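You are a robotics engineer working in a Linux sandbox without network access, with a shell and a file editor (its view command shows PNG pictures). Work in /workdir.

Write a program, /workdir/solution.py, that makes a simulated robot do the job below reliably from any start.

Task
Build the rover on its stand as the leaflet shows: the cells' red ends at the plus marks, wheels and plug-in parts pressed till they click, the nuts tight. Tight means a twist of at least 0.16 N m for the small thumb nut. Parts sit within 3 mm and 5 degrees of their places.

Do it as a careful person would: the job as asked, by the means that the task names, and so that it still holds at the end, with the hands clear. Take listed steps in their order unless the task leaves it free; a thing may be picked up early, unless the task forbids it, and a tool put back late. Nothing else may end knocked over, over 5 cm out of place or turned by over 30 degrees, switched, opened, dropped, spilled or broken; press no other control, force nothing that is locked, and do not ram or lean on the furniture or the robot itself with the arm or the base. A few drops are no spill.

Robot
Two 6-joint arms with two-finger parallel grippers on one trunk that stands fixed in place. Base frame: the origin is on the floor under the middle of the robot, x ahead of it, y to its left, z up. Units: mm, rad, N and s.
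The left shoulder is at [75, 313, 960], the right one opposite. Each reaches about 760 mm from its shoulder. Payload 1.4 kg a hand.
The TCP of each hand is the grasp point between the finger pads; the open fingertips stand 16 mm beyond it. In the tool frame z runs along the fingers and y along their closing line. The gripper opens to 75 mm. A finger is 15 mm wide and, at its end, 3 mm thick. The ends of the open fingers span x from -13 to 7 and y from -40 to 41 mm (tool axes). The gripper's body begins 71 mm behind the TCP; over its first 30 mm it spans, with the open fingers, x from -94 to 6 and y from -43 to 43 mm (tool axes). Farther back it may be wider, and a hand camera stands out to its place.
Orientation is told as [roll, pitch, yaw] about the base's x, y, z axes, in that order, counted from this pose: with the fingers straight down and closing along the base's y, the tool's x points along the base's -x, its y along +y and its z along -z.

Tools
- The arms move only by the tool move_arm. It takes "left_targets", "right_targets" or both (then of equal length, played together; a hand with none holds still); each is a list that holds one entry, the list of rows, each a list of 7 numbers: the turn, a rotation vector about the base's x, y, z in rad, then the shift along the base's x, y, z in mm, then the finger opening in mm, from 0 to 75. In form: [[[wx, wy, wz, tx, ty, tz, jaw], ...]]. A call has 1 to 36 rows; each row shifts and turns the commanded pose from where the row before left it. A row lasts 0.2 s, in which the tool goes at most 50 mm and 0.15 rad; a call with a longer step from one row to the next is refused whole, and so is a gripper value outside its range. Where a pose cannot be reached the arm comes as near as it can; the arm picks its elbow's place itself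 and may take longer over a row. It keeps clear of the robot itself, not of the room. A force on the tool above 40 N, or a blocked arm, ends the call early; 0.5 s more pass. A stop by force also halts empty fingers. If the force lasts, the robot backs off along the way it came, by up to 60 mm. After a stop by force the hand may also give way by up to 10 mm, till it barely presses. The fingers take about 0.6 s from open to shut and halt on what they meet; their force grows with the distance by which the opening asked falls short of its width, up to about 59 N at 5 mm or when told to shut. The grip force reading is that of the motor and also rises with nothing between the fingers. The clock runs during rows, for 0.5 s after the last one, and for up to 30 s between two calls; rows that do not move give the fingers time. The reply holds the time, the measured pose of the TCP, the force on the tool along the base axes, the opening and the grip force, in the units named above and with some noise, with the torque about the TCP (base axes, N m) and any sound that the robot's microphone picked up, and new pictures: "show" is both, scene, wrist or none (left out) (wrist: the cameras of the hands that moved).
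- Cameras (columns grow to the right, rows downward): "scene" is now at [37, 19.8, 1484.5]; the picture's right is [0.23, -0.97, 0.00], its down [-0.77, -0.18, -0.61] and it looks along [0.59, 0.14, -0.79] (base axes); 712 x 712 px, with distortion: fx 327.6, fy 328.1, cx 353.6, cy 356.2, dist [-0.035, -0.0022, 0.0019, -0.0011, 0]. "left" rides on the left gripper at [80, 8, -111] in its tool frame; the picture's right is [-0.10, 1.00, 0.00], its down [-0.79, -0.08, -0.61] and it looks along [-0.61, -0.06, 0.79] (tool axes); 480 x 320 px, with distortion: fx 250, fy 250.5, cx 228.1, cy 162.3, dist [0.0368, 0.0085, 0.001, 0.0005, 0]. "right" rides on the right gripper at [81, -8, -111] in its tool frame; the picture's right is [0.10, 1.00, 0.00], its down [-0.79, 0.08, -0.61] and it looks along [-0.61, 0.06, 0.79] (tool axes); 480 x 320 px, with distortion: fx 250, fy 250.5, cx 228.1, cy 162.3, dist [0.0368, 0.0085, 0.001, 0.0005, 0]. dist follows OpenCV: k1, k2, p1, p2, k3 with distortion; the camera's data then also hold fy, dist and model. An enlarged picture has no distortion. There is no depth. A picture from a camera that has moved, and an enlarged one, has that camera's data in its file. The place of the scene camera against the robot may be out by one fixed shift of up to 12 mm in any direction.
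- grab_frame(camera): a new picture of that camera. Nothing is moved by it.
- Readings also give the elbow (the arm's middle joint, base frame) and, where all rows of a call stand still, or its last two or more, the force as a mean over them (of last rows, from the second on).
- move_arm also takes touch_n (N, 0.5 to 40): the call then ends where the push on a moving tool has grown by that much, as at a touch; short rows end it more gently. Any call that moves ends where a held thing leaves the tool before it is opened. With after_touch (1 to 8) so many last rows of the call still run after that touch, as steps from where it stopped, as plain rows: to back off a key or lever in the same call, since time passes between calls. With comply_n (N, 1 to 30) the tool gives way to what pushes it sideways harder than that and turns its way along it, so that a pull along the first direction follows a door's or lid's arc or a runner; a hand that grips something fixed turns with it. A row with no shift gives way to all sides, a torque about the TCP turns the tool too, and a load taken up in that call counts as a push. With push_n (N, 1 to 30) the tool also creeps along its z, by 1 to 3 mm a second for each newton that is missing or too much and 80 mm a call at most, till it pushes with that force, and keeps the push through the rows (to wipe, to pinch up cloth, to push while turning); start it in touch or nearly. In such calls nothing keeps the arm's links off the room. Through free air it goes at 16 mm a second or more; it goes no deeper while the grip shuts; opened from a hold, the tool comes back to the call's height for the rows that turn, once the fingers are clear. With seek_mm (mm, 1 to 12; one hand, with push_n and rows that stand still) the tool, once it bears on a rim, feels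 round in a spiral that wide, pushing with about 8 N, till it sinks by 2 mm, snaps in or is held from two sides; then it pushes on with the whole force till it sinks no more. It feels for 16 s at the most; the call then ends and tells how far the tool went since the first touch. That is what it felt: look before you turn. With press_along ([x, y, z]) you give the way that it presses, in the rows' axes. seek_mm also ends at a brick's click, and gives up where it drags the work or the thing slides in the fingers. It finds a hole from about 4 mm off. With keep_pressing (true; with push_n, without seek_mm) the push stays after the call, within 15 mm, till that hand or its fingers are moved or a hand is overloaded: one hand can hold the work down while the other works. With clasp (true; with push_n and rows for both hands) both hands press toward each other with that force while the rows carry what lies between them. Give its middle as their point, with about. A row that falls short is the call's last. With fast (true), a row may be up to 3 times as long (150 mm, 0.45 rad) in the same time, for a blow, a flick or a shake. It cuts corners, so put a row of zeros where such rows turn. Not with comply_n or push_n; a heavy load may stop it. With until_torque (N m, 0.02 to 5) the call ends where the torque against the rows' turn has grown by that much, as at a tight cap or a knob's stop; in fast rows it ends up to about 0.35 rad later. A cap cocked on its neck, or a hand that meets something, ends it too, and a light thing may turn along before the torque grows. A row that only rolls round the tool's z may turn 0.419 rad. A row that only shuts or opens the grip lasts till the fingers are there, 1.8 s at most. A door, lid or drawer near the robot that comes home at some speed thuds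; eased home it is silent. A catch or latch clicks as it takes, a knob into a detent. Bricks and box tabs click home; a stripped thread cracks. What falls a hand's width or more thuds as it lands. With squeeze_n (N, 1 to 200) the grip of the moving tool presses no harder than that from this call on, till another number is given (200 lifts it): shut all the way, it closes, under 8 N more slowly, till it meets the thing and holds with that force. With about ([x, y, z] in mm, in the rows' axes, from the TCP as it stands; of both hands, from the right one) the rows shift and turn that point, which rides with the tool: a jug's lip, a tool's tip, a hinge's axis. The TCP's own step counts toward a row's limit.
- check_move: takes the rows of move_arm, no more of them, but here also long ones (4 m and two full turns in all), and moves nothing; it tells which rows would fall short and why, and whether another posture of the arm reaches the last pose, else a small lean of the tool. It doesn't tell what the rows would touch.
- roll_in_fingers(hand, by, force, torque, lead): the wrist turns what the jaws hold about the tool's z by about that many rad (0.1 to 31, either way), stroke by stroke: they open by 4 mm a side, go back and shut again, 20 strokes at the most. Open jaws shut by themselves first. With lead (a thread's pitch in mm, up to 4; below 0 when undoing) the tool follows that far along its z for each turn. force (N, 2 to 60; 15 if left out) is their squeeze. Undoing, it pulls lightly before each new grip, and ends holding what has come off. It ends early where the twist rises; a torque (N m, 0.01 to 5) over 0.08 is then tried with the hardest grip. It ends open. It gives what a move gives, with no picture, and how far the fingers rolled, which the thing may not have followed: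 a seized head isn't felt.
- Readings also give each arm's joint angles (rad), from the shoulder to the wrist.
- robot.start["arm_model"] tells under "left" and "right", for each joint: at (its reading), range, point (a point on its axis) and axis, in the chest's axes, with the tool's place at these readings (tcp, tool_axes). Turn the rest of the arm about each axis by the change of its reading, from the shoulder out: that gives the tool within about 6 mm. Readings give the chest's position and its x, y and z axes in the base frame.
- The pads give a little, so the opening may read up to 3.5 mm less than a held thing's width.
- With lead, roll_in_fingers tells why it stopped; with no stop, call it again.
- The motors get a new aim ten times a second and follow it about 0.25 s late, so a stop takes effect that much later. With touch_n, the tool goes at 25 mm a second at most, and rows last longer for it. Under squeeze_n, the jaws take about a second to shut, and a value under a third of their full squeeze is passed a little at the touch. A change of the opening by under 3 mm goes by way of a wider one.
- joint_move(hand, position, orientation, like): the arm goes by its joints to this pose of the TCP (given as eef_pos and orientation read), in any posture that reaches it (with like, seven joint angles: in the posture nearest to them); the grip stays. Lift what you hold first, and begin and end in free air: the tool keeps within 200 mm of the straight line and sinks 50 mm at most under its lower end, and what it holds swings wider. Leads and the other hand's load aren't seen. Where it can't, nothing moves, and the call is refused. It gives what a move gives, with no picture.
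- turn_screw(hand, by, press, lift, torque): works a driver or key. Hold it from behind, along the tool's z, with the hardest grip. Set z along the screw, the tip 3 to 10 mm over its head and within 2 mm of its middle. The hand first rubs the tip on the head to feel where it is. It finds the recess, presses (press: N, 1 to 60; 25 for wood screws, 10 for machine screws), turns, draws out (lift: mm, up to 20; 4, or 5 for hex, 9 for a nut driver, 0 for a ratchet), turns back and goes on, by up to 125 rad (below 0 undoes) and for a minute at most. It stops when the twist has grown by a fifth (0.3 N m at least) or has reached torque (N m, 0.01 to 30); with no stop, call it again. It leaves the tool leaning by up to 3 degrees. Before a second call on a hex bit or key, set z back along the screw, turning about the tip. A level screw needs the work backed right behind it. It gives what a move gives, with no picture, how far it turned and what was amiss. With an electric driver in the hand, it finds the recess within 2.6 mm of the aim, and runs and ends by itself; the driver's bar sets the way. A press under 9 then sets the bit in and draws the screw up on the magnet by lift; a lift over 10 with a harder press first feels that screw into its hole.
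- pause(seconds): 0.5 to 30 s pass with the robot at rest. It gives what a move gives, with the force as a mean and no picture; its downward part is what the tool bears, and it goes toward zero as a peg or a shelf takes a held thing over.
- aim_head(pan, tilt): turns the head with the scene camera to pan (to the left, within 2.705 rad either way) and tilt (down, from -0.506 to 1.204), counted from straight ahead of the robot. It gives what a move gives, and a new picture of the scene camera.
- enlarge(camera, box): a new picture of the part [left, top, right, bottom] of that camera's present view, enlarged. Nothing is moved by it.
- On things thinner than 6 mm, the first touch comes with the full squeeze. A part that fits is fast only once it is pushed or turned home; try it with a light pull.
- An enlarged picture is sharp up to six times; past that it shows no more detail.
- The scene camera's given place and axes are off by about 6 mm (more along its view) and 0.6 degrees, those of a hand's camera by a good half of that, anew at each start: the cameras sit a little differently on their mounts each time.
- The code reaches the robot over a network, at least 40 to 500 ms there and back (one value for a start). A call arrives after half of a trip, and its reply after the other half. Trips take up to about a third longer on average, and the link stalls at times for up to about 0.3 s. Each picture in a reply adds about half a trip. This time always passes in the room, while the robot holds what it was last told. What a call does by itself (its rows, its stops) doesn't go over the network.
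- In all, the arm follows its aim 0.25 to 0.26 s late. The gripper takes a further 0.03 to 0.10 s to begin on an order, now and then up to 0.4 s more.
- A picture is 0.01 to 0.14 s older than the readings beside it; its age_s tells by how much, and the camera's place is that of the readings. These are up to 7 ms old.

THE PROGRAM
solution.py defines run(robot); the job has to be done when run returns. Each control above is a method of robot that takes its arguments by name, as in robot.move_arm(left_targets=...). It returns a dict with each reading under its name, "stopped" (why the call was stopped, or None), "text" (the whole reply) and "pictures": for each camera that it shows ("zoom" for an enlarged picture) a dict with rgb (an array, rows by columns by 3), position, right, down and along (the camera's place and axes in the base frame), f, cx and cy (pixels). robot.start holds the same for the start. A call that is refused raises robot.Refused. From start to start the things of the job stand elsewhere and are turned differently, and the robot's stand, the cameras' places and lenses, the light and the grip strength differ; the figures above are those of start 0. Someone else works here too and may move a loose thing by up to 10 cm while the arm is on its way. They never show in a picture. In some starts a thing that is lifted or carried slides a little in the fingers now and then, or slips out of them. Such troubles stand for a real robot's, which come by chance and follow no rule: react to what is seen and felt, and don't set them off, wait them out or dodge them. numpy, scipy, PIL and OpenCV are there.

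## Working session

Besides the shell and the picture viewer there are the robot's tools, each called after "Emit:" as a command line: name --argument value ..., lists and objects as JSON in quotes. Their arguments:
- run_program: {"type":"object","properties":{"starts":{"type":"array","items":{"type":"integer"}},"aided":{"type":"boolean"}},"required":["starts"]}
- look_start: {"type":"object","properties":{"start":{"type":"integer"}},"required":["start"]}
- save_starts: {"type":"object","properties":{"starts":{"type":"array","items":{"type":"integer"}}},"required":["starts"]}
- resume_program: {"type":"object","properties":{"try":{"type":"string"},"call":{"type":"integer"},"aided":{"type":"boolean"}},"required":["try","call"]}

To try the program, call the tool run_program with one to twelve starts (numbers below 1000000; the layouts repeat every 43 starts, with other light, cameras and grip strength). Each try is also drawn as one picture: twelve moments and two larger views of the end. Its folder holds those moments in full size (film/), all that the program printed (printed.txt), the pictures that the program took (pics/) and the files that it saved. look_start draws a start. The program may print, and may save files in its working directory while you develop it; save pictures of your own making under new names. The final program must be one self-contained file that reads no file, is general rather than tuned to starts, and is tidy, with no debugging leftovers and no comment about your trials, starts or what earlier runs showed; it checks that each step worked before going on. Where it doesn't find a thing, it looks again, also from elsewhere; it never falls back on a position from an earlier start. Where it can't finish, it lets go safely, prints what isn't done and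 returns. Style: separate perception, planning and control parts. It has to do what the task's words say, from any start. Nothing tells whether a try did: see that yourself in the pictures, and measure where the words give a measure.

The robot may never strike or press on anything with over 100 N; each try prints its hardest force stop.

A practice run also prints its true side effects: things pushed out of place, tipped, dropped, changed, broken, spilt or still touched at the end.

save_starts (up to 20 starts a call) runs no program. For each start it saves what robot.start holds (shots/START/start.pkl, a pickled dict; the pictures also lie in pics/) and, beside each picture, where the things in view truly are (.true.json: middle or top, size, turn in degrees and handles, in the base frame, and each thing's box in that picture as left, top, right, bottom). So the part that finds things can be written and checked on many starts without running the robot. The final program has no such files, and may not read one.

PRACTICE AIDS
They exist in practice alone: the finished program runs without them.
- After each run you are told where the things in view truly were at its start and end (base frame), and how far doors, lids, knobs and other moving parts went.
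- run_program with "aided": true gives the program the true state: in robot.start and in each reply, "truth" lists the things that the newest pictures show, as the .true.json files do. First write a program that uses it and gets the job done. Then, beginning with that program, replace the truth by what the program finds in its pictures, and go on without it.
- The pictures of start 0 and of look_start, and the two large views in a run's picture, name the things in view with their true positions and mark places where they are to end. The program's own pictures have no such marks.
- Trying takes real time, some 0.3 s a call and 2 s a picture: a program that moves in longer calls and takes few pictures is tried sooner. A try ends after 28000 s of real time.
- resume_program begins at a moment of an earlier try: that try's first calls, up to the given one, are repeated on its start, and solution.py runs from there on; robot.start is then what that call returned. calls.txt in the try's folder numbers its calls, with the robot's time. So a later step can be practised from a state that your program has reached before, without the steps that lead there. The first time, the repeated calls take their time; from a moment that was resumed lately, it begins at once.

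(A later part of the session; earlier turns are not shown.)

View /workdir/tmp/ov.png

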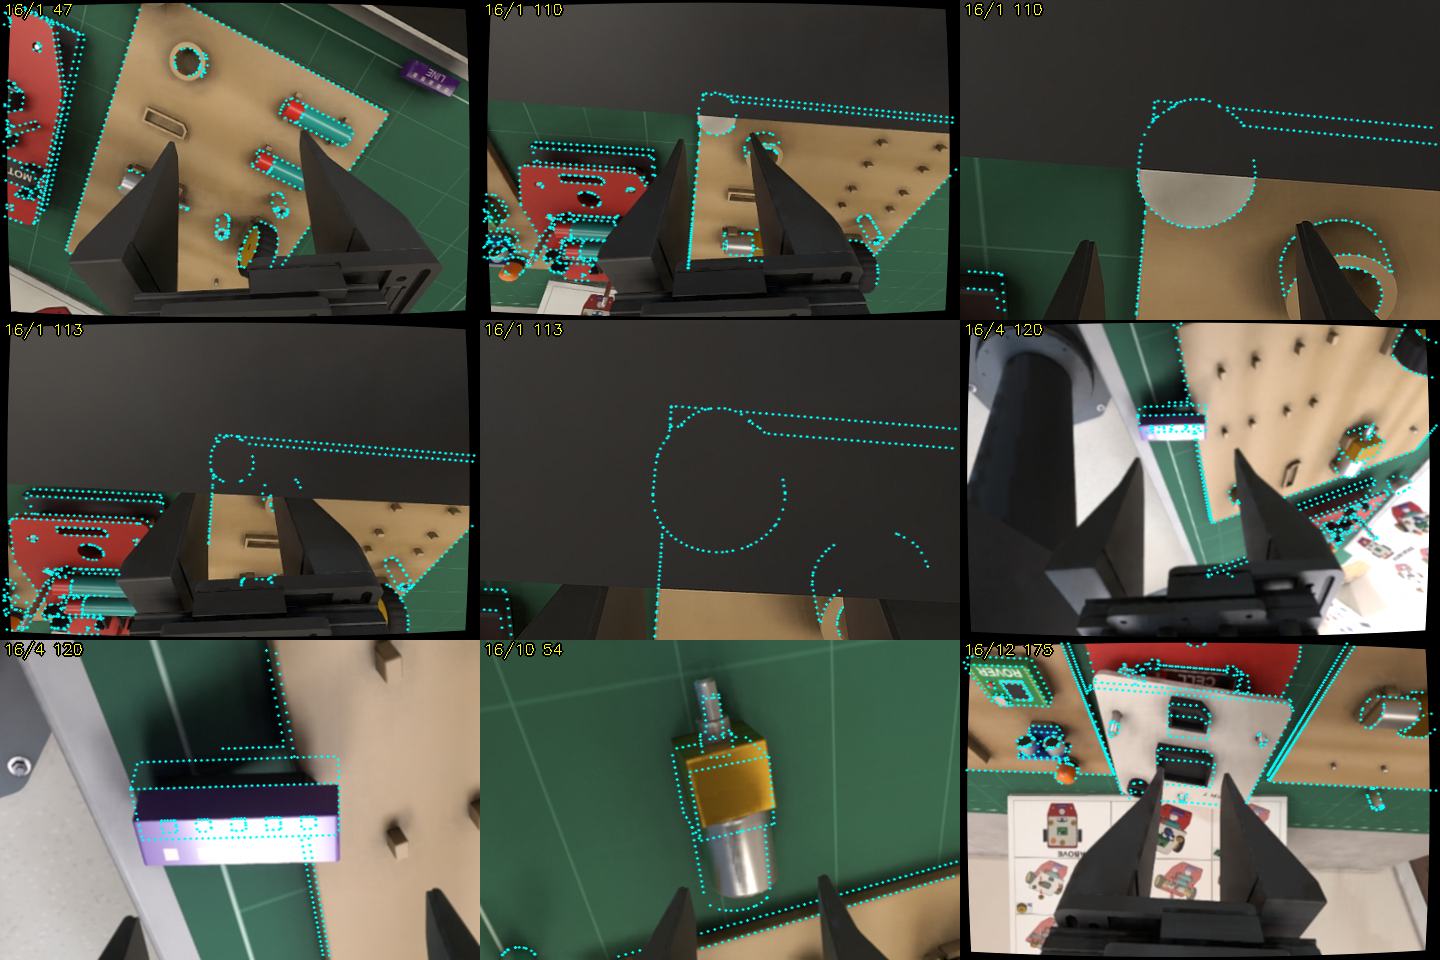

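```bash
cd /workdir; wc -l src/*.py dev/*.py; cat src/a_geometry.py src/e_arm.py
```

```text
   155 src/a_geometry.py
   220 src/b_models.py
   335 src/c_vision.py
   411 src/d_bench.py
   270 src/e_arm.py
   191 src/f_eyes.py
   444 src/g_plan.py
   371 src/h_work.py
    19 dev/base.py
    10 dev/build.py
    64 dev/bundle.py
    54 dev/exp1.py
    22 dev/exp2.py
    32 dev/kin.py
    22 dev/lint.py
    10 dev/mont.py
     9 dev/overlay.py
    17 dev/plot.py
   113 dev/pmodels.py
    17 dev/rect.py
    55 dev/replay.py
    62 dev/rig.py
     5 dev/sol_main.py
  2908 total
import contextlib
import copy
import functools
import itertools
import re

import cv2
import numpy as np
from scipy.spatial import ConvexHull
from scipy.spatial.transform import Rotation


# ======================================================================
# Geometry: rigid poses and bodies made of convex solids (mm, rad)
# ======================================================================

def unit(v):
    v = np.asarray(v, float)
    return v / np.maximum(np.linalg.norm(v, axis=-1, keepdims=True), 1e-12)


def turn(vector):
    return Rotation.from_rotvec(np.array(vector, float)).as_matrix()


def turn_of(matrix):
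    return Rotation.from_matrix(np.array(matrix[:3, :3])).as_rotvec()


def rot_x(a):
    c, s = np.cos(a), np.sin(a)
    return np.array([[1, 0, 0], [0, c, -s], [0, s, c]])


def rot_y(a):
    c, s = np.cos(a), np.sin(a)
    return np.array([[c, 0, s], [0, 1, 0], [-s, 0, c]])


def rot_z(a):
    c, s = np.cos(a), np.sin(a)
    return np.array([[c, -s, 0], [s, c, 0], [0, 0, 1]])


def pose(place=(0, 0, 0), axes=None):
    T = np.eye(4)
    T[:3, 3] = place
    if axes is not None:
        T[:3, :3] = axes
    return T


def inverse(T):
    return pose(-T[:3, :3].T @ T[:3, 3], T[:3, :3].T)


def apply(T, points):
    return np.asarray(points, float) @ T[:3, :3].T + T[:3, 3]


def nudged(T, step):
    """T turned about its own origin by step[:3] and shifted by step[3:], in the parent's axes."""
    return pose(T[:3, 3] + step[3:], turn(step[:3]) @ T[:3, :3])


def shifted(T, shift):
    return pose(T[:3, 3] + shift, T[:3, :3])


def difference(A, B):
    """The step that nudges pose B into pose A."""
    return np.r_[turn_of(A[:3, :3] @ B[:3, :3].T), A[:3, 3] - B[:3, 3]]


def heading(T):
    return np.arctan2(T[1, 0] - T[0, 1], T[0, 0] + T[1, 1])


def length(v):
    return float(np.linalg.norm(v))


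class Solid:
    """The convex hull of some points. A plain solid hides things but offers no edges of its own."""

    def __init__(self, points, colour, plain=False, shiny=False):
        self.points = np.asarray(points, float)
        self.colour, self.plain, self.shiny = colour, plain, shiny

    def at(self, place=(0, 0, 0), axes=None):
        return Solid(apply(pose(place, axes), self.points), self.colour, self.plain, self.shiny)


def prism(outline, z0, z1, colour, **kind):
    return Solid([(x, y, z) for z in (z0, z1) for x, y in outline], colour, **kind)


def box(x0, x1, y0, y1, z0, z1, colour, **kind):
    return prism([(x0, y0), (x1, y0), (x1, y1), (x0, y1)], z0, z1, colour, **kind)


def lathe(profile, colour, sides=24, **kind):
    """A solid of revolution about z from (radius, z) pairs."""
    a = np.arange(sides) * 2 * np.pi / sides
    mean = 2 / (1 + np.cos(np.pi / sides))
    return Solid(np.vstack([np.c_[r * mean * np.cos(a), r * mean * np.sin(a), np.full(sides, z)]
                            for r, z in profile]), colour, **kind)


def cylinder(r, z0, z1, colour, sides=24, **kind):
    return lathe([(r, z0), (r, z1)], colour, sides, **kind)


def rounded(corners, radius, steps=5):
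    """An anticlockwise outline with its corners rounded."""
    corners, points = np.asarray(corners, float), []
    for i, c in enumerate(corners):
        a, b = unit(c - corners[i - 1]), unit(corners[(i + 1) % len(corners)] - c)
        bend = np.arccos(a @ b)
        middle = c + unit(b - a) * radius / np.cos(bend / 2)
        angles = np.arctan2(-a[0], a[1]) + np.linspace(0, bend, steps)
        points += list(middle + radius * np.c_[np.cos(angles), np.sin(angles)])
    return points


class Shape:
    """Solids compiled into flat arrays of corners, faces and edges."""

    def __init__(self, solids):
        self.solids = solids
        planes, edges, sides, owner, self.face_ranges, self.point_ranges = [], [], [], [], [], []
        n_points = n_faces = 0
        for k, solid in enumerate(solids):
            hull = ConvexHull(solid.points)
            _, first, face = np.unique(np.round(hull.equations, 5) + 0.0, axis=0,
                                       return_index=True, return_inverse=True)
            face = face.ravel()
            for corner in range(3):
                other = face[hull.neighbors[:, corner]]
                keep = (face < other) & (not solid.plain)
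                edges.append(np.delete(hull.simplices, corner, axis=1)[keep] + n_points)
                sides.append(np.c_[face, other][keep] + n_faces)
            planes.append(hull.equations[first])
            owner += [k] * len(first)
            self.face_ranges.append((n_faces, n_faces + len(first)))
            self.point_ranges.append((n_points, n_points + len(solid.points)))
            n_points += len(solid.points)
            n_faces += len(first)
        self.points = np.vstack([s.points for s in solids])
        self.planes, self.edges, self.sides = np.vstack(planes), np.vstack(edges), np.vstack(sides)
        self.owner = np.array(owner)
        self.colours = np.array([s.colour or (np.nan,) * 3 for s in solids], float)[self.owner]
        self.shiny = np.array([s.shiny for s in solids])[self.owner]
        normals = self.planes[:, :3]
        self.sharp = np.sum(normals[self.sides[:, 0]] * normals[self.sides[:, 1]], axis=1) < 0.6
from d_bench import *


# ======================================================================
# The arms: kinematics, and what the hand cameras teach about their errors
# ======================================================================

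class Linkage:
    """The six joints of one arm, as its motors reckon them."""

    SHOULDER, UPPER_ARM, FOREARM, WRIST, TOOL = 20.0, 264.0, (-60.0, 0, 245.0), 74.0, (44.0, 0, 166.3)

    def __init__(self, start, name):
        model = start["arm_model"][name]
        self.sign = 1 if name == "right" else -1
        self.ranges = np.array([r for r in model["range"] if r[1] > r[0]])
        self.base = np.array(start["chest position"]) + [*model["point"][0][:2], 0]

    def chain(self, q):
        """The tool's pose, and a point on each joint's axis with that axis."""
        place, R, points, axes = self.base, np.eye(3), [], []
        for angle, axis, link in zip(q, (self.sign * Z, Y, Y, Y, self.sign * X, Y),
                                     (self.SHOULDER * X, self.UPPER_ARM * Z, self.FOREARM, self.WRIST * Z, 0 * Z, 0 * Z)):
            points.append(place)
            axes.append(R @ axis)
            R = R @ (rot_x if axis[0] else rot_y if axis[1] else rot_z)(angle * axis.sum())
            place = place + R @ link
        R = R @ rot_x(-self.sign * np.pi / 2)
        return pose(place + R @ self.TOOL, R), np.array(points), np.array(axes)

    def tool(self, q):
        return self.chain(q)[0]

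    def joints(self, T):
        """The joint angles for one pose or an array of them; a pose out of reach gives a straight elbow."""
        s, R = self.sign, T[..., :3, :3]
        x, y, z = np.moveaxis(T[..., :3, 3] - R @ self.TOOL - self.base, -1, 0)
        swing = np.arctan2(y, x)
        M = R @ rot_x(s * np.pi / 2)
        c, n = np.cos(swing)[..., None], np.sin(swing)[..., None]
        outward, sideways = c * M[..., 0, :] + n * M[..., 1, :], c * M[..., 1, :] - n * M[..., 0, :]
        slope = np.arctan2(s * outward[..., 1], s * M[..., 2, 1]) % (2 * np.pi)
        out, up = np.hypot(x, y) - self.SHOULDER - self.WRIST * np.sin(slope), z - self.WRIST * np.cos(slope)
        a, b = self.UPPER_ARM, length(self.FOREARM)
        bend = np.arccos(np.clip((out ** 2 + up ** 2 - a * a - b * b) / (2 * a * b), -1, 1))
        lift = np.arctan2(out, up) - np.arctan2(b * np.sin(bend), a + b * np.cos(bend))
        elbow = bend + self.straight_elbow()
        return np.stack([s * swing, lift, elbow, slope - lift - elbow, np.arccos(np.clip(sideways[..., 1], -1, 1)),
                         np.arctan2(s * sideways[..., 0], -s * sideways[..., 2])], axis=-1)

    def straight_elbow(self):
        return np.arctan2(-self.FOREARM[0], self.FOREARM[2])

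    def within_reach(self, q):
        low, high = (self.ranges + [0.012, -0.012]).T
        low[2] = self.straight_elbow() + 0.15
        return np.clip(q, low, high)

    def margin(self, q):
        """How far, in rad, a posture keeps from the joints' stops and, in like measure, from singular postures."""
        stops = np.minimum(q - self.ranges[:, 0], self.ranges[:, 1] - q).min(axis=-1)
        spare = (self.UPPER_ARM + length(self.FOREARM)) * (1 - np.cos((q[..., 2] - self.straight_elbow()) / 2))
        return np.min([stops, spare / 130, (np.sin(q[..., 4]) - 0.35) / 2], axis=0)


class Calibration:
    """A Kalman filter for where the tool truly is on the bench, given the motors' angles.

    Its state: joint offsets, the joints' sag per N m, the base's turn and shift, and a local turn and
    shift of the tool, which fades as the tool moves on.
    """

    OFFSET, SAG, BASE, LOCAL = (slice(k, k + 6) for k in (0, 6, 12, 18))
    DEVIATION = np.r_[np.radians([0.8, 0.8, 0.8, 2.5, 2.5, 2.8, 0.2, 0.2, 0.2, 1, 1, 1, 0.7, 0.7, 0.7]), 10, 10, 12,
                      np.radians([0.25] * 3), [1.2] * 3]
    MASSES = np.array([0, 0.8, 0.6, 0.4, 0.4, 1.0])

    def __init__(self, linkage):
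        self.linkage, self.last = linkage, None
        self.state, self.doubt = np.zeros(24), np.diag(self.DEVIATION ** 2)

    def loads(self, q):
        """The torque of the arm's weight about each joint."""
        T, points, axes = self.linkage.chain(q)
        middles = (points + np.vstack([points[1:], T[:3, 3]])) / 2
        return np.array([np.cross(self.MASSES[j:] @ (middles[j:] - points[j]), -9.81e-3 * Z) @ axes[j] for j in range(6)])

    def bent(self, q):
        return self.state[self.OFFSET] + self.state[self.SAG] * self.loads(q)

    def base(self):
        return nudged(pose(self.linkage.base), self.state[self.BASE]) @ pose(-self.linkage.base)

    def tool(self, q):
        return nudged(self.base() @ self.linkage.tool(q + self.bent(q)), self.state[self.LOCAL])

    def joints(self, T):
        """The motor angles that bring the tool to one pose, or to each of an array of poses."""
        T = np.array(T)
        T[..., :3, :3] = turn(-self.state[self.LOCAL][:3]) @ T[..., :3, :3]
        T[..., :3, 3] -= self.state[self.LOCAL][3:]
        q = self.linkage.joints(inverse(self.base()) @ T)
        if q.ndim == 1:
            return q - self.bent(q - self.bent(q))
        return q - self.bent(np.array([0, 0.6, 1.2, 1.1, 1.57, 0]))

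    def arrive(self, q):
        """Let the local error fade by the way that the tool has come."""
        T = self.linkage.tool(q)
        if self.last is not None:
            step = difference(T, self.last)
            fade = np.ones(24)
            fade[self.LOCAL] = np.exp(-(length(step[3:]) + 200 * length(step[:3]) + 8) / 200)
            self.state = self.state * fade
            self.doubt = self.doubt * np.outer(fade, fade) + np.diag((1 - fade ** 2) * self.DEVIATION ** 2)
        self.last = T

    def loosen(self, times):
        """Allow for a local error some times larger than is usual."""
        self.doubt[self.LOCAL, self.LOCAL] += np.diag((times * self.DEVIATION[self.LOCAL]) ** 2)

    def effects(self, q, place):
        """How each number of the state turns and shifts a frame that the tool carries at a place."""
        T, points, axes = self.linkage.chain(q + self.bent(q))
        base = self.base()
        points, axes = apply(base, points), axes @ base[:3, :3].T
        joints = np.c_[axes, np.cross(axes, place - points)].T
        rigid = [np.block([[np.eye(3), np.zeros((3, 3))], [np.cross(np.eye(3), place - about).T, np.eye(3)]])
                 for about in (points[0], apply(base, T[:3, 3]))]
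        return np.hstack([joints, joints * self.loads(q), *rigid])

    def spread(self, q, place):
        effects = self.effects(q, place)
        return effects @ self.doubt @ effects.T

    def learn(self, q, mount, seen, doubt):
        """Take in where a fit, begun from this filter's own guess, has found the camera."""
        before, prior = self.state.copy(), self.doubt
        for _ in range(3):
            camera = self.tool(q) @ mount
            effects = self.effects(q, camera[:3, 3])
            expected = effects @ prior @ effects.T
            gain = prior @ effects.T @ np.linalg.inv(expected)
            self.state = before + gain @ (difference(seen, camera) + effects @ (self.state - before))
        gained = np.linalg.inv(doubt) - np.linalg.inv(expected) + np.diag([1e2] * 3 + [1e-3] * 3)
        noise = 3 * np.linalg.inv(gained) + spread(0.1, 0.3)
        self.doubt = prior - prior @ effects.T @ np.linalg.inv(expected + noise) @ effects @ prior


# ======================================================================
# Control: moving an arm against the friction in its joints
# ======================================================================

class Slip(Exception):
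    """A part has slipped in the fingers or out of them."""


class Arm:
    """One arm with its gripper. Poses are true poses of the tool on the bench.

    load is the part that it holds, and hold that part's pose in the tool frame. Friction lets each joint trail
    its aim by up to a play; aim is reckoned from the rows sent and drawn toward what the readings tell.
    shunned lists tool poses that have not worked, each with a cost.
    """

    PLAY = np.array([2.6, 7.5, 3.0, 3.2, 3.4, 2.7]) / 1000
    LONGEST_CALL = 36

    def __init__(self, robot, name):
        self.robot, self.name = robot, name
        self.linkage = Linkage(robot.start, name)
        self.calibration = Calibration(self.linkage)
        self.load = self.hold = self.held_width = self.halt = None
        self.jaw, self.sounds, self.shunned = WIDEST_JAW, [], []
        self.read(robot.start)
        self.aim = self.target = self.q
        self.unsure = 3.0
        self.mount = inverse(self.linkage.tool(self.q)) @ View(robot.start["pictures"][name]).reported

    def read(self, reply):
        self.sounds += re.findall(r"\w+", " ".join(re.findall(r"heard:(.*)", reply["text"])))
        if self.name + "_eef_pos" in reply:
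            axes = Rotation.from_euler("xyz", reply[self.name + "_orientation"]).as_matrix() @ np.diag([-1.0, 1, -1])
            self.q = self.linkage.joints(pose(reply[self.name + "_eef_pos"], axes))
            self.width = reply[self.name + "_gripper_width"]

    @property
    def pose(self):
        return self.calibration.tool(self.q)

    def send(self, rows, **options):
        """Play some rows; tell whether they ran to their end, and else note why not in halt."""
        for k in range(0, len(rows), self.LONGEST_CALL):
            call = [[float(v) for v in (*row, self.jaw)] for row in rows[k:k + self.LONGEST_CALL]]
            reply = self.robot.move_arm(**{self.name + "_targets": [call]}, show="none", **options)
            self.read(reply)
            self.halt = reply["stopped"] or ("the pose is out of reach" if "out of reach" in reply["text"] else None)
            if self.halt:
                self.aim, self.unsure = self.q, 3.0
            if self.load is not None and self.width < self.held_width - 5:
                self.aim, self.unsure = self.q, 3.0
                raise Slip(f"the {self.load.kind.name} has slipped")
            if self.halt:
                return False
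        return True

    def follow(self, path, pause=0, rest=0, free=True, **options):
        """Lead the joints through a path, each one's aim ahead of it by its play, with still rows before and after."""
        path, rows = np.array([self.q, *map(self.linkage.within_reach, path)]), []
        leads = self.PLAY * np.tanh((path - path[np.maximum(np.arange(len(path)) - 4, 0)]) / 0.002)
        last, self.target = self.linkage.tool(self.aim), path[-1]
        for q in (path + leads)[1:]:
            aim = self.linkage.tool(q)
            step = difference(aim, last)
            n = int(max(length(step[:3]) / 0.147, length(step[3:]) / 48)) + 1
            rows += [step / n] * n
            last, self.aim = aim, q
        if not self.send([np.zeros(6)] * pause + rows + [np.zeros(6)] * rest, **options):
            return False
        self.unsure += 0.1 + 4 * length(self.q - path[0])
        if free:
            self.take_stock()
        return True

    def take_stock(self):
        """In free air, the way by which the arm has missed its target tells how its aim lies."""
        self.aim = self.aim + (self.q - self.target) * self.unsure / (1 + self.unsure)
        self.unsure /= 1 + self.unsure

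    def move(self, path, **options):
        """Follow a path that has to run to its end."""
        if not self.follow(path, **options):
            raise Trouble(f"the {self.name} arm was stopped: {self.halt}")

    def line(self, goal, pace, start=None):
        """Joint angles along the straight way to a pose, pace mm apart."""
        start = self.pose if start is None else start
        step = difference(goal, start)
        n = int(max(length(step[3:]), 150 * length(step[:3])) / pace) + 1
        return [self.calibration.joints(nudged(start, step * k / n)) for k in range(1, n + 1)]

    def sweep(self, goal, start=None):
        """Joint angles evenly spaced from one posture to another."""
        start = self.q if start is None else start
        n = int(np.max(np.abs(goal - start) * [13, 13, 9, 7, 7, 7])) + 1
        return list(np.linspace(start, goal, n + 1)[1:])

    def go(self, goal, pace, **options):
        self.move(self.line(goal, pace), **options)

    def settle(self, goal, way, within, tries=4):
        """Bring the tool near a pose in free air; a miss along one way counts for less."""
        for _ in range(tries):
            miss = difference(goal, self.pose)
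            if length(miss[3:] - 0.6 * way * (way @ miss[3:])) < within and length(miss[:3]) < 0.012:
                return
            self.go(goal, 5)

    def grip(self, opening, squeeze=200, rest=0):
        self.jaw = float(np.clip(opening, 0, WIDEST_JAW))
        self.send([np.zeros(6)] * (1 + rest), squeeze_n=squeeze)

    def can_reach(self, tools):
        """Ask the robot whether its own body lets the tool pass through some poses."""
        postures = [self.q] + [self.linkage.within_reach(self.calibration.joints(T)) for T in tools]
        path = [self.linkage.tool(q) for q in [*np.linspace(*postures[:2], 10), *postures[2:]]]
        rows = [[float(v) for v in (*difference(b, a), self.jaw)] for a, b in zip(path, path[1:])]
        text = self.robot.check_move(**{self.name + "_targets": [rows]})["text"]
        short = re.search(r"fall short: rows? ([\d, ]+)", text)
        return short is None or max(map(int, re.findall(r"\d+", short.group(1)))) < 9
```

```bash
cd /workdir; cat src/h_work.py
```

```text
from g_plan import *


# ======================================================================
# Control: taking, placing, pressing and screwing
# ======================================================================

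class Hands:
    """Carries out the planner's moves, one arm at a time, and checks each by sight, feel or sound."""

    SQUEEZE, HARDEST_PUSH, TRIES = 40, 30, 5
    NUT_REST, PITCH = 5.2, 0.8

    def __init__(self, eyes, planner):
        self.eyes, self.planner, self.bench, self.busy = eyes, planner, eyes.bench, None

    def use(self, arm):
        """Give the bench to one arm, or to none."""
        if self.busy not in (None, arm):
            self.travel(self.busy, parking(self.busy))
        self.busy = arm

    def travel(self, arm, joints):
        arm.move(route(arm, joints, Terrain(self.bench, [arm.load])))

    def hover(self, arm, tool, rise):
        self.travel(arm, arm.calibration.joints(above(arm, tool, Terrain(self.bench, [arm.load]), rise)))

    def withdraw(self, arm):
        """Draw the hand up till it stands clear."""
        out = shifted(arm.pose, 20 * (way_out(arm.pose) if arm.load is None else Z))
        arm.follow(arm.line(out, 5) + arm.line(above(arm, out, Terrain(self.bench, [arm.load]), 0), 15, out))

    def calibrate(self, arm):
        """Learn where the camera sits on the hand and how the joints err."""
        self.use(arm)
        doubt = spread(0.35, 3)
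        for joints, opening in self.planner.practice_postures(arm):
            arm.jaw = opening
            arm.follow(route(arm, joints, Terrain(self.bench)), rest=1)
            if opening > 40:
                doubt = self.eyes.find_mount(arm, doubt)
            self.eyes.look(arm)

    def check_reach(self, arm, tool, way):
        """Shun a pose if the robot's own body may be in the way there or on the way in."""
        tool = shifted(tool, -6 * X)
        if not arm.can_reach([shifted(tool, way + 25 * Z), shifted(tool, way), tool]):
            arm.shunned.append((tool, 8.0))
            raise Trouble("the robot's body is in the way")

    def visit(self, carry):
        """Bring the open hand over the part that it is to take, and see how that lies."""
        arm, tool = carry.arm, carry.start @ carry.grasp
        self.use(arm)
        self.check_reach(arm, tool, 25 * way_out(tool))
        self.check_reach(arm, carry.goal @ carry.grasp, (carry.part.kind.depth + 6) * carry.entry)
        carry.part.pose, arm.jaw = carry.start, carry.opening
        self.hover(arm, shifted(tool, 25 * way_out(tool)), 10)
        self.eyes.locate(arm, carry.part)

    def straddle(self, arm, part, grasp, see):
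        """Lower the open fingers round a part; see is the way to look at it from close by."""
        tool = part.pose @ grasp
        out = way_out(tool)
        rise = 4 + np.max((apply(part.pose, part.shape.points) - apply(tool, 16 * Z)) @ out)
        arm.go(shifted(tool, rise * out), 8)
        see(arm, part)
        if not is_near(part.pose @ grasp, tool, 8, 15):
            raise Trouble(f"the {part.kind.name} has been moved")
        tool = part.pose @ grasp
        arm.settle(shifted(tool, rise * out), out, 1.5)
        arm.go(tool, 4, free=False)
        note("down", difference(arm.pose, tool))
        if not is_near(arm.pose, tool, 5.5, 3):
            arm.shunned.append((tool, 1.0))
            raise Trouble(f"the fingers do not get round the {part.kind.name}")
        arm.take_stock()
        arm.settle(tool, 0 * out, 1.4, 2)

    def take(self, carry):
        arm, part = carry.arm, carry.part
        self.straddle(arm, part, carry.grasp, self.eyes.locate)
        before = arm.pose
        arm.grip(0, self.SQUEEZE, rest=2)
        note("shut", arm.width, carry.width, difference(arm.pose, part.pose @ carry.grasp), difference(arm.pose, before))
        if not -3.5 < arm.width - carry.width < 2.5:
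            arm.shunned.append((before, 1.0))
            arm.grip(carry.opening, rest=1)
            part.rough = True
            raise Trouble(f"the fingers have not shut on the {part.kind.name} as they should")
        closing = arm.pose[:3, 1]
        part.pose = shifted(part.pose, closing * (closing @ (arm.pose @ inverse(carry.grasp) - part.pose)[:3, 3]))
        self.eyes.see_grasped(arm, part)
        self.withdraw(arm)

    def deliver(self, carry):
        """Bring the held part into its seat; if it is not bound there or does not go in, rest it on the bench."""
        arm = carry.arm
        if carry.seat:
            if any(self.try_seat(carry, attempt) for attempt in range(self.TRIES)):
                return self.release(carry)
            arm.shunned.append((carry.goal @ carry.grasp, 1.5))
        if (carry.seat or not self.planner.adjust(carry)) and not self.planner.set_down(carry):
            raise Trouble(f"no place is found for the {carry.part.kind.name}")
        self.hover(arm, carry.tool(10), 5)
        self.eyes.see_load(arm)
        arm.go(carry.tool(5), 6)
        arm.settle(carry.tool(5), Z, 2)
        arm.go(carry.tool(-3), 2, rest=1, free=False)
        self.release(carry)

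    def try_seat(self, carry, attempt):
        """Tell whether the held part has gone into its seat; if not, it is drawn back."""
        arm, kind, hold = carry.arm, carry.part.kind, carry.arm.hold
        if not self.planner.adjust(carry):
            return False
        angle = self.planner.first_turn(carry) if kind is NUT else 0
        self.hover(arm, carry.tool(kind.depth + 6), 5)
        self.eyes.see_load(arm)
        if not is_near(arm.hold, hold, 3, 4):
            return False
        arm.go(carry.tool(kind.depth + 4), 6)
        self.eyes.see_load(arm)
        arm.settle(carry.tool(kind.depth + 3), carry.entry, 0.7)
        note("ready", difference(arm.pose, carry.tool(kind.depth + 3)))
        if self.press_in(carry, attempt) if kind.push else self.start_nut(carry, angle) if kind is NUT else self.slide_in(carry):
            return True
        print(f"The {kind.name} has not gone in.")
        arm.go(carry.tool(kind.depth + 6), 4)
        self.withdraw(arm)
        return False

    def feel(self, carry, way, radius=3.2):
        """Rub the part round in a spiral while it bears lightly on whatever stops it."""
        twist = 0.015 * (carry.part.kind is DECK)
        tools = [carry.tool(way, radius * (k + 4) / 28 * np.array([np.cos(k * np.pi / 4), np.sin(k * np.pi / 4)]), twist * np.sin(k / 2))
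                 for k in range(25)] + [carry.tool(way)] * 2
        carry.arm.move([carry.arm.calibration.joints(T) for T in tools], rest=1, free=False)
        note("felt", difference(carry.arm.pose, carry.tool(0)))

    def slide_in(self, carry):
        arm, depth = carry.arm, carry.part.kind.depth
        arm.go(carry.tool(depth - 9), 2, rest=1, free=False)
        note("probe", difference(arm.pose, carry.tool(0)), depth)
        if carry.way_left() > depth - 5:
            self.feel(carry, depth - 9)
        if carry.way_left() > depth - 5:
            return False
        arm.go(carry.tool(-3), 3, rest=1, free=False)
        for again in (True, False):
            self.eyes.see_load(arm)
            note("seen", difference(carry.part.pose, carry.goal))
            if is_near(carry.part.pose, carry.goal, 4 if carry.part.kind is SPACER else 2.5, 3.5):
                return True
            if again:
                self.feel(carry, -8, 2)
                arm.go(carry.tool(-2), 3, free=False)
        return False

    def press(self, carry, force):
        """Push the part toward its seat with some force; tell whether it has clicked."""
        arm, force = carry.arm, min(force, self.HARDEST_PUSH)
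        arm.sounds = []
        if arm.follow(arm.line(carry.tool(-10 - 2.6 * force), 3), free=False, touch_n=force):
            arm.follow([arm.q], free=False)
        note("pushed", force, difference(arm.pose, carry.tool(0)))
        return [s for s in arm.sounds if s in ("snap", "pop")][-1:] == ["snap"]

    def press_in(self, carry, attempt):
        force = carry.part.kind.push + 3 * attempt
        if self.press(carry, force):
            return True
        self.feel(carry, carry.way_left() - 8)
        return self.press(carry, force + 6)

    def start_nut(self, carry, angle):
        """Set the nut on its post and give it a first turn."""
        arm = carry.arm
        arm.go(carry.tool(0), 2, free=False)
        self.feel(carry, 0, 1.8)
        turns = np.linspace(0, -angle, int(angle / 0.14) + 2)[1:]
        arm.move([arm.calibration.joints(carry.tool(*at)) for at in [(1, (0, 0), a) for a in turns] + [(4, (0, 0), -angle)]], free=False)
        carry.goal = nudged(carry.goal, np.r_[-angle * Z, 0 * Z])
        self.eyes.see_load(arm)
        note("seen", difference(carry.part.pose, carry.goal))
        return is_near(spun_like(NUT, carry.part.pose, carry.goal), shifted(carry.goal, (self.NUT_REST - 0.6) * Z), 2.2, 6)

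    def release(self, carry):
        arm, part = carry.arm, carry.part
        screwed = part.kind is NUT and carry.seat is not None
        part.pose, part.seat, part.level, arm.load = shifted(carry.goal, screwed * self.NUT_REST * Z), carry.seat, True, None
        arm.sounds = []
        arm.grip(carry.release, rest=1)
        self.withdraw(arm)
        seen = self.eyes.see_left(arm, part)
        if "pop" in arm.sounds or not (seen or screwed or part.seat and part.kind.push):
            part.seat, part.rough = None, True
            raise Trouble(f"the {part.kind.name} has not stayed where it was put")

    def put_back(self, carry):
        """Rest whatever the fingers hold, by feel alone, where it was taken."""
        arm, tool = carry.arm, carry.start @ carry.grasp
        try:
            self.withdraw(arm)
            self.hover(arm, tool, 30)
        except (Trouble, Slip):
            tool = shifted(arm.pose, (self.bench.level - arm.pose[2, 3]) * Z)
        arm.load = None
        arm.follow(arm.line(shifted(tool, -5 * Z), 4), free=False, touch_n=5)
        arm.grip(arm.width + 10, rest=1)

    def recover(self, carry):
        """Leave the busy hand empty and clear of the bench."""
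        arm = self.busy
        if arm is None:
            return
        if arm.load is not None:
            part, arm.load = arm.load, None
            arm.grip(0, self.SQUEEZE, rest=3)
            if arm.width > 3:
                arm.load, arm.held_width = part, arm.width
                self.put_back(carry)
            self.bench.lose(part)
        elif arm.jaw == 0 and arm.width > 1:
            arm.grip(arm.width + 9, rest=1)
        if Terrain(self.bench).headroom(apply(arm.pose, carried_points(arm))) < 15:
            self.withdraw(arm)

    def tighten(self, nut):
        """Turn a nut down, stroke by stroke, till it twice stands up to a firm twist."""
        stroke = self.planner.stroke(nut)
        arm, turned, stops = stroke.arm, 0.0, 0
        note("stroke", arm.name, stroke.cost, np.degrees(stroke.angle), np.degrees(np.arccos(-stroke.tool(0, 0)[2, 2])))
        self.use(arm)
        nut.pose, arm.jaw = shifted(stroke.start, stroke.height(nut) * Z), stroke.OPENING
        self.hover(arm, stroke.tool(0, 25), 0)
        self.eyes.see_nut(arm, nut)
        self.straddle(arm, nut, stroke.grasp, self.eyes.see_nut)
        for count in itertools.count(1):
            firm = stops > 0 or turned > 18 * np.pi
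            push = 0 if stroke.height(nut) < 3.5 else 2 if turned < 4 * np.pi else 7
            angle, stopped = self.turn_nut(stroke, nut, firm, push)
            turned, stops = turned + angle, stops + 1 if stopped else 0
            if stops == 3 or turned > 24 * np.pi:
                break
            if count % 4 == 0:
                self.eyes.see_nut(arm, nut)
            arm.settle(stroke.tool(0, stroke.height(nut)), 0 * Z, 2.5, 2)
        self.withdraw(arm)
        self.eyes.see_nut(arm, nut)
        if stops < 3 or stroke.height(nut) > 1.8:
            arm.shunned.append((stroke.tool(0, 0), 1.5))
            raise Trouble("the nut has not come down tight")

    def turn_nut(self, stroke, nut, firm, push):
        """One stroke there and back; returns the angle turned and whether the twist has stopped it."""
        arm, height = stroke.arm, stroke.height(nut)
        angle, pace, squeeze, torque = (min(stroke.angle, 1.2), 0.04, 45, 0.3) if firm else (stroke.angle, 0.14, 20, 0.2)
        lower = max(height - self.PITCH * angle / (2 * np.pi), 0)
        path = stroke.path((0, angle), (height - push, lower - push), pace) + [arm.calibration.joints(stroke.tool(angle, lower))]
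        arm.jaw = 0
        stopped = not arm.follow(path, pause=1, free=False, squeeze_n=squeeze, until_torque=torque)
        reached = -difference(arm.pose, stroke.tool(0, height))[2]
        note("turned", firm, arm.width, np.degrees(reached), difference(arm.pose, stroke.tool(reached, lower)))
        if arm.width < 15:
            self.bench.lose(nut)
            raise Trouble("the nut is off its post")
        if stopped and "torque" not in arm.halt:
            arm.shunned.append((stroke.tool(reached, 0), 1.5))
            raise Trouble(f"the hand was stopped at the nut: {arm.halt}")
        nut.pose, arm.jaw = shifted(stroke.start, (height if stopped else lower) * Z), stroke.OPENING
        arm.move(stroke.path((reached, 0), (stroke.height(nut),) * 2, 0.14), pause=1, squeeze_n=200)
        return reached, stopped


# ======================================================================
# The job
# ======================================================================

class Builder:
    """Goes through the leaflet's steps, and tries again when one has not worked."""

    ATTEMPTS = 14

    def __init__(self, robot):
        self.arms = [Arm(robot, "left"), Arm(robot, "right")]
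        for arm in self.arms:
            arm.follow(arm.sweep(parking(arm)))
        self.eyes = Eyes(robot)
        self.bench = self.eyes.bench
        self.planner = Planner(self.bench, self.arms)
        self.hands = Hands(self.eyes, self.planner)
        self.mishaps = (Trouble, Slip, robot.Refused, np.linalg.LinAlgError)
        self.carry = None

    def prepare(self):
        for arm in reversed(self.arms):
            self.hands.calibrate(arm)
        self.scan(self.bench.chassis.pose[:3, 3] + 100 * X)

    def scan(self, near, kind=None):
        """Look over the bench with the hands' cameras till it lacks no part, or none of one kind."""
        for arm, tool in self.planner.lookouts(near):
            if not any(kind in (None, k) for k in self.bench.lacking()):
                return
            self.hands.use(arm)
            arm.jaw = WIDEST_JAW
            with contextlib.suppress(Trouble):
                self.hands.travel(arm, arm.calibration.joints(tool))
                self.eyes.scan(arm)

    def find(self, kind):
        """See to it that a loose part of some kind is known."""
        if self.bench.loose(kind):
            return
        near = self.carry.part.middle if self.carry else self.bench.chassis.pose[:3, 3]
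        self.hands.use(None)
        self.eyes.review()
        self.scan(near, kind)
        if not self.bench.loose(kind):
            self.bench.refuted = []
            raise Trouble(f"the {kind.name} is nowhere to be seen")

    def bring(self, seat):
        """Carry a part to a seat, or one stage nearer to it."""
        self.find(seat.kind)
        carry = self.carry = self.planner.next_carry(seat)
        note("carry", seat.name, carry)
        self.hands.visit(carry)
        if self.planner.in_place(carry.part, seat):
            carry.part.seat = seat
        elif self.planner.confirm(carry):
            self.hands.take(carry)
            self.hands.deliver(carry)

    def mount(self, seat):
        """Tell whether a step has been done."""
        for _ in range(self.ATTEMPTS):
            try:
                if self.bench.mounted(seat) is None:
                    self.bring(seat)
                if self.bench.mounted(seat) is not None:
                    if seat.kind is NUT:
                        self.hands.tighten(self.bench.mounted(seat))
                    return True
            except self.mishaps as mishap:
                print(f"{seat.name}: {mishap}")
                with contextlib.suppress(*self.mishaps):
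                    self.hands.recover(self.carry)
        return False

    def stand_clear(self):
        for _ in range(3):
            with contextlib.suppress(*self.mishaps):
                self.hands.recover(self.carry)
                return self.hands.use(None)
            self.hands.withdraw(self.hands.busy)


def run(robot):
    left = list(STEPS)
    try:
        builder = Builder(robot)
        builder.prepare()
        while left and builder.mount(left[0]):
            left.pop(0)
        builder.stand_clear()
    except Trouble as trouble:
        print(f"Stopped: {trouble}.")
    print("Not done: " + ", ".join(seat.name for seat in left) + "." if left else "The rover is built.")
```

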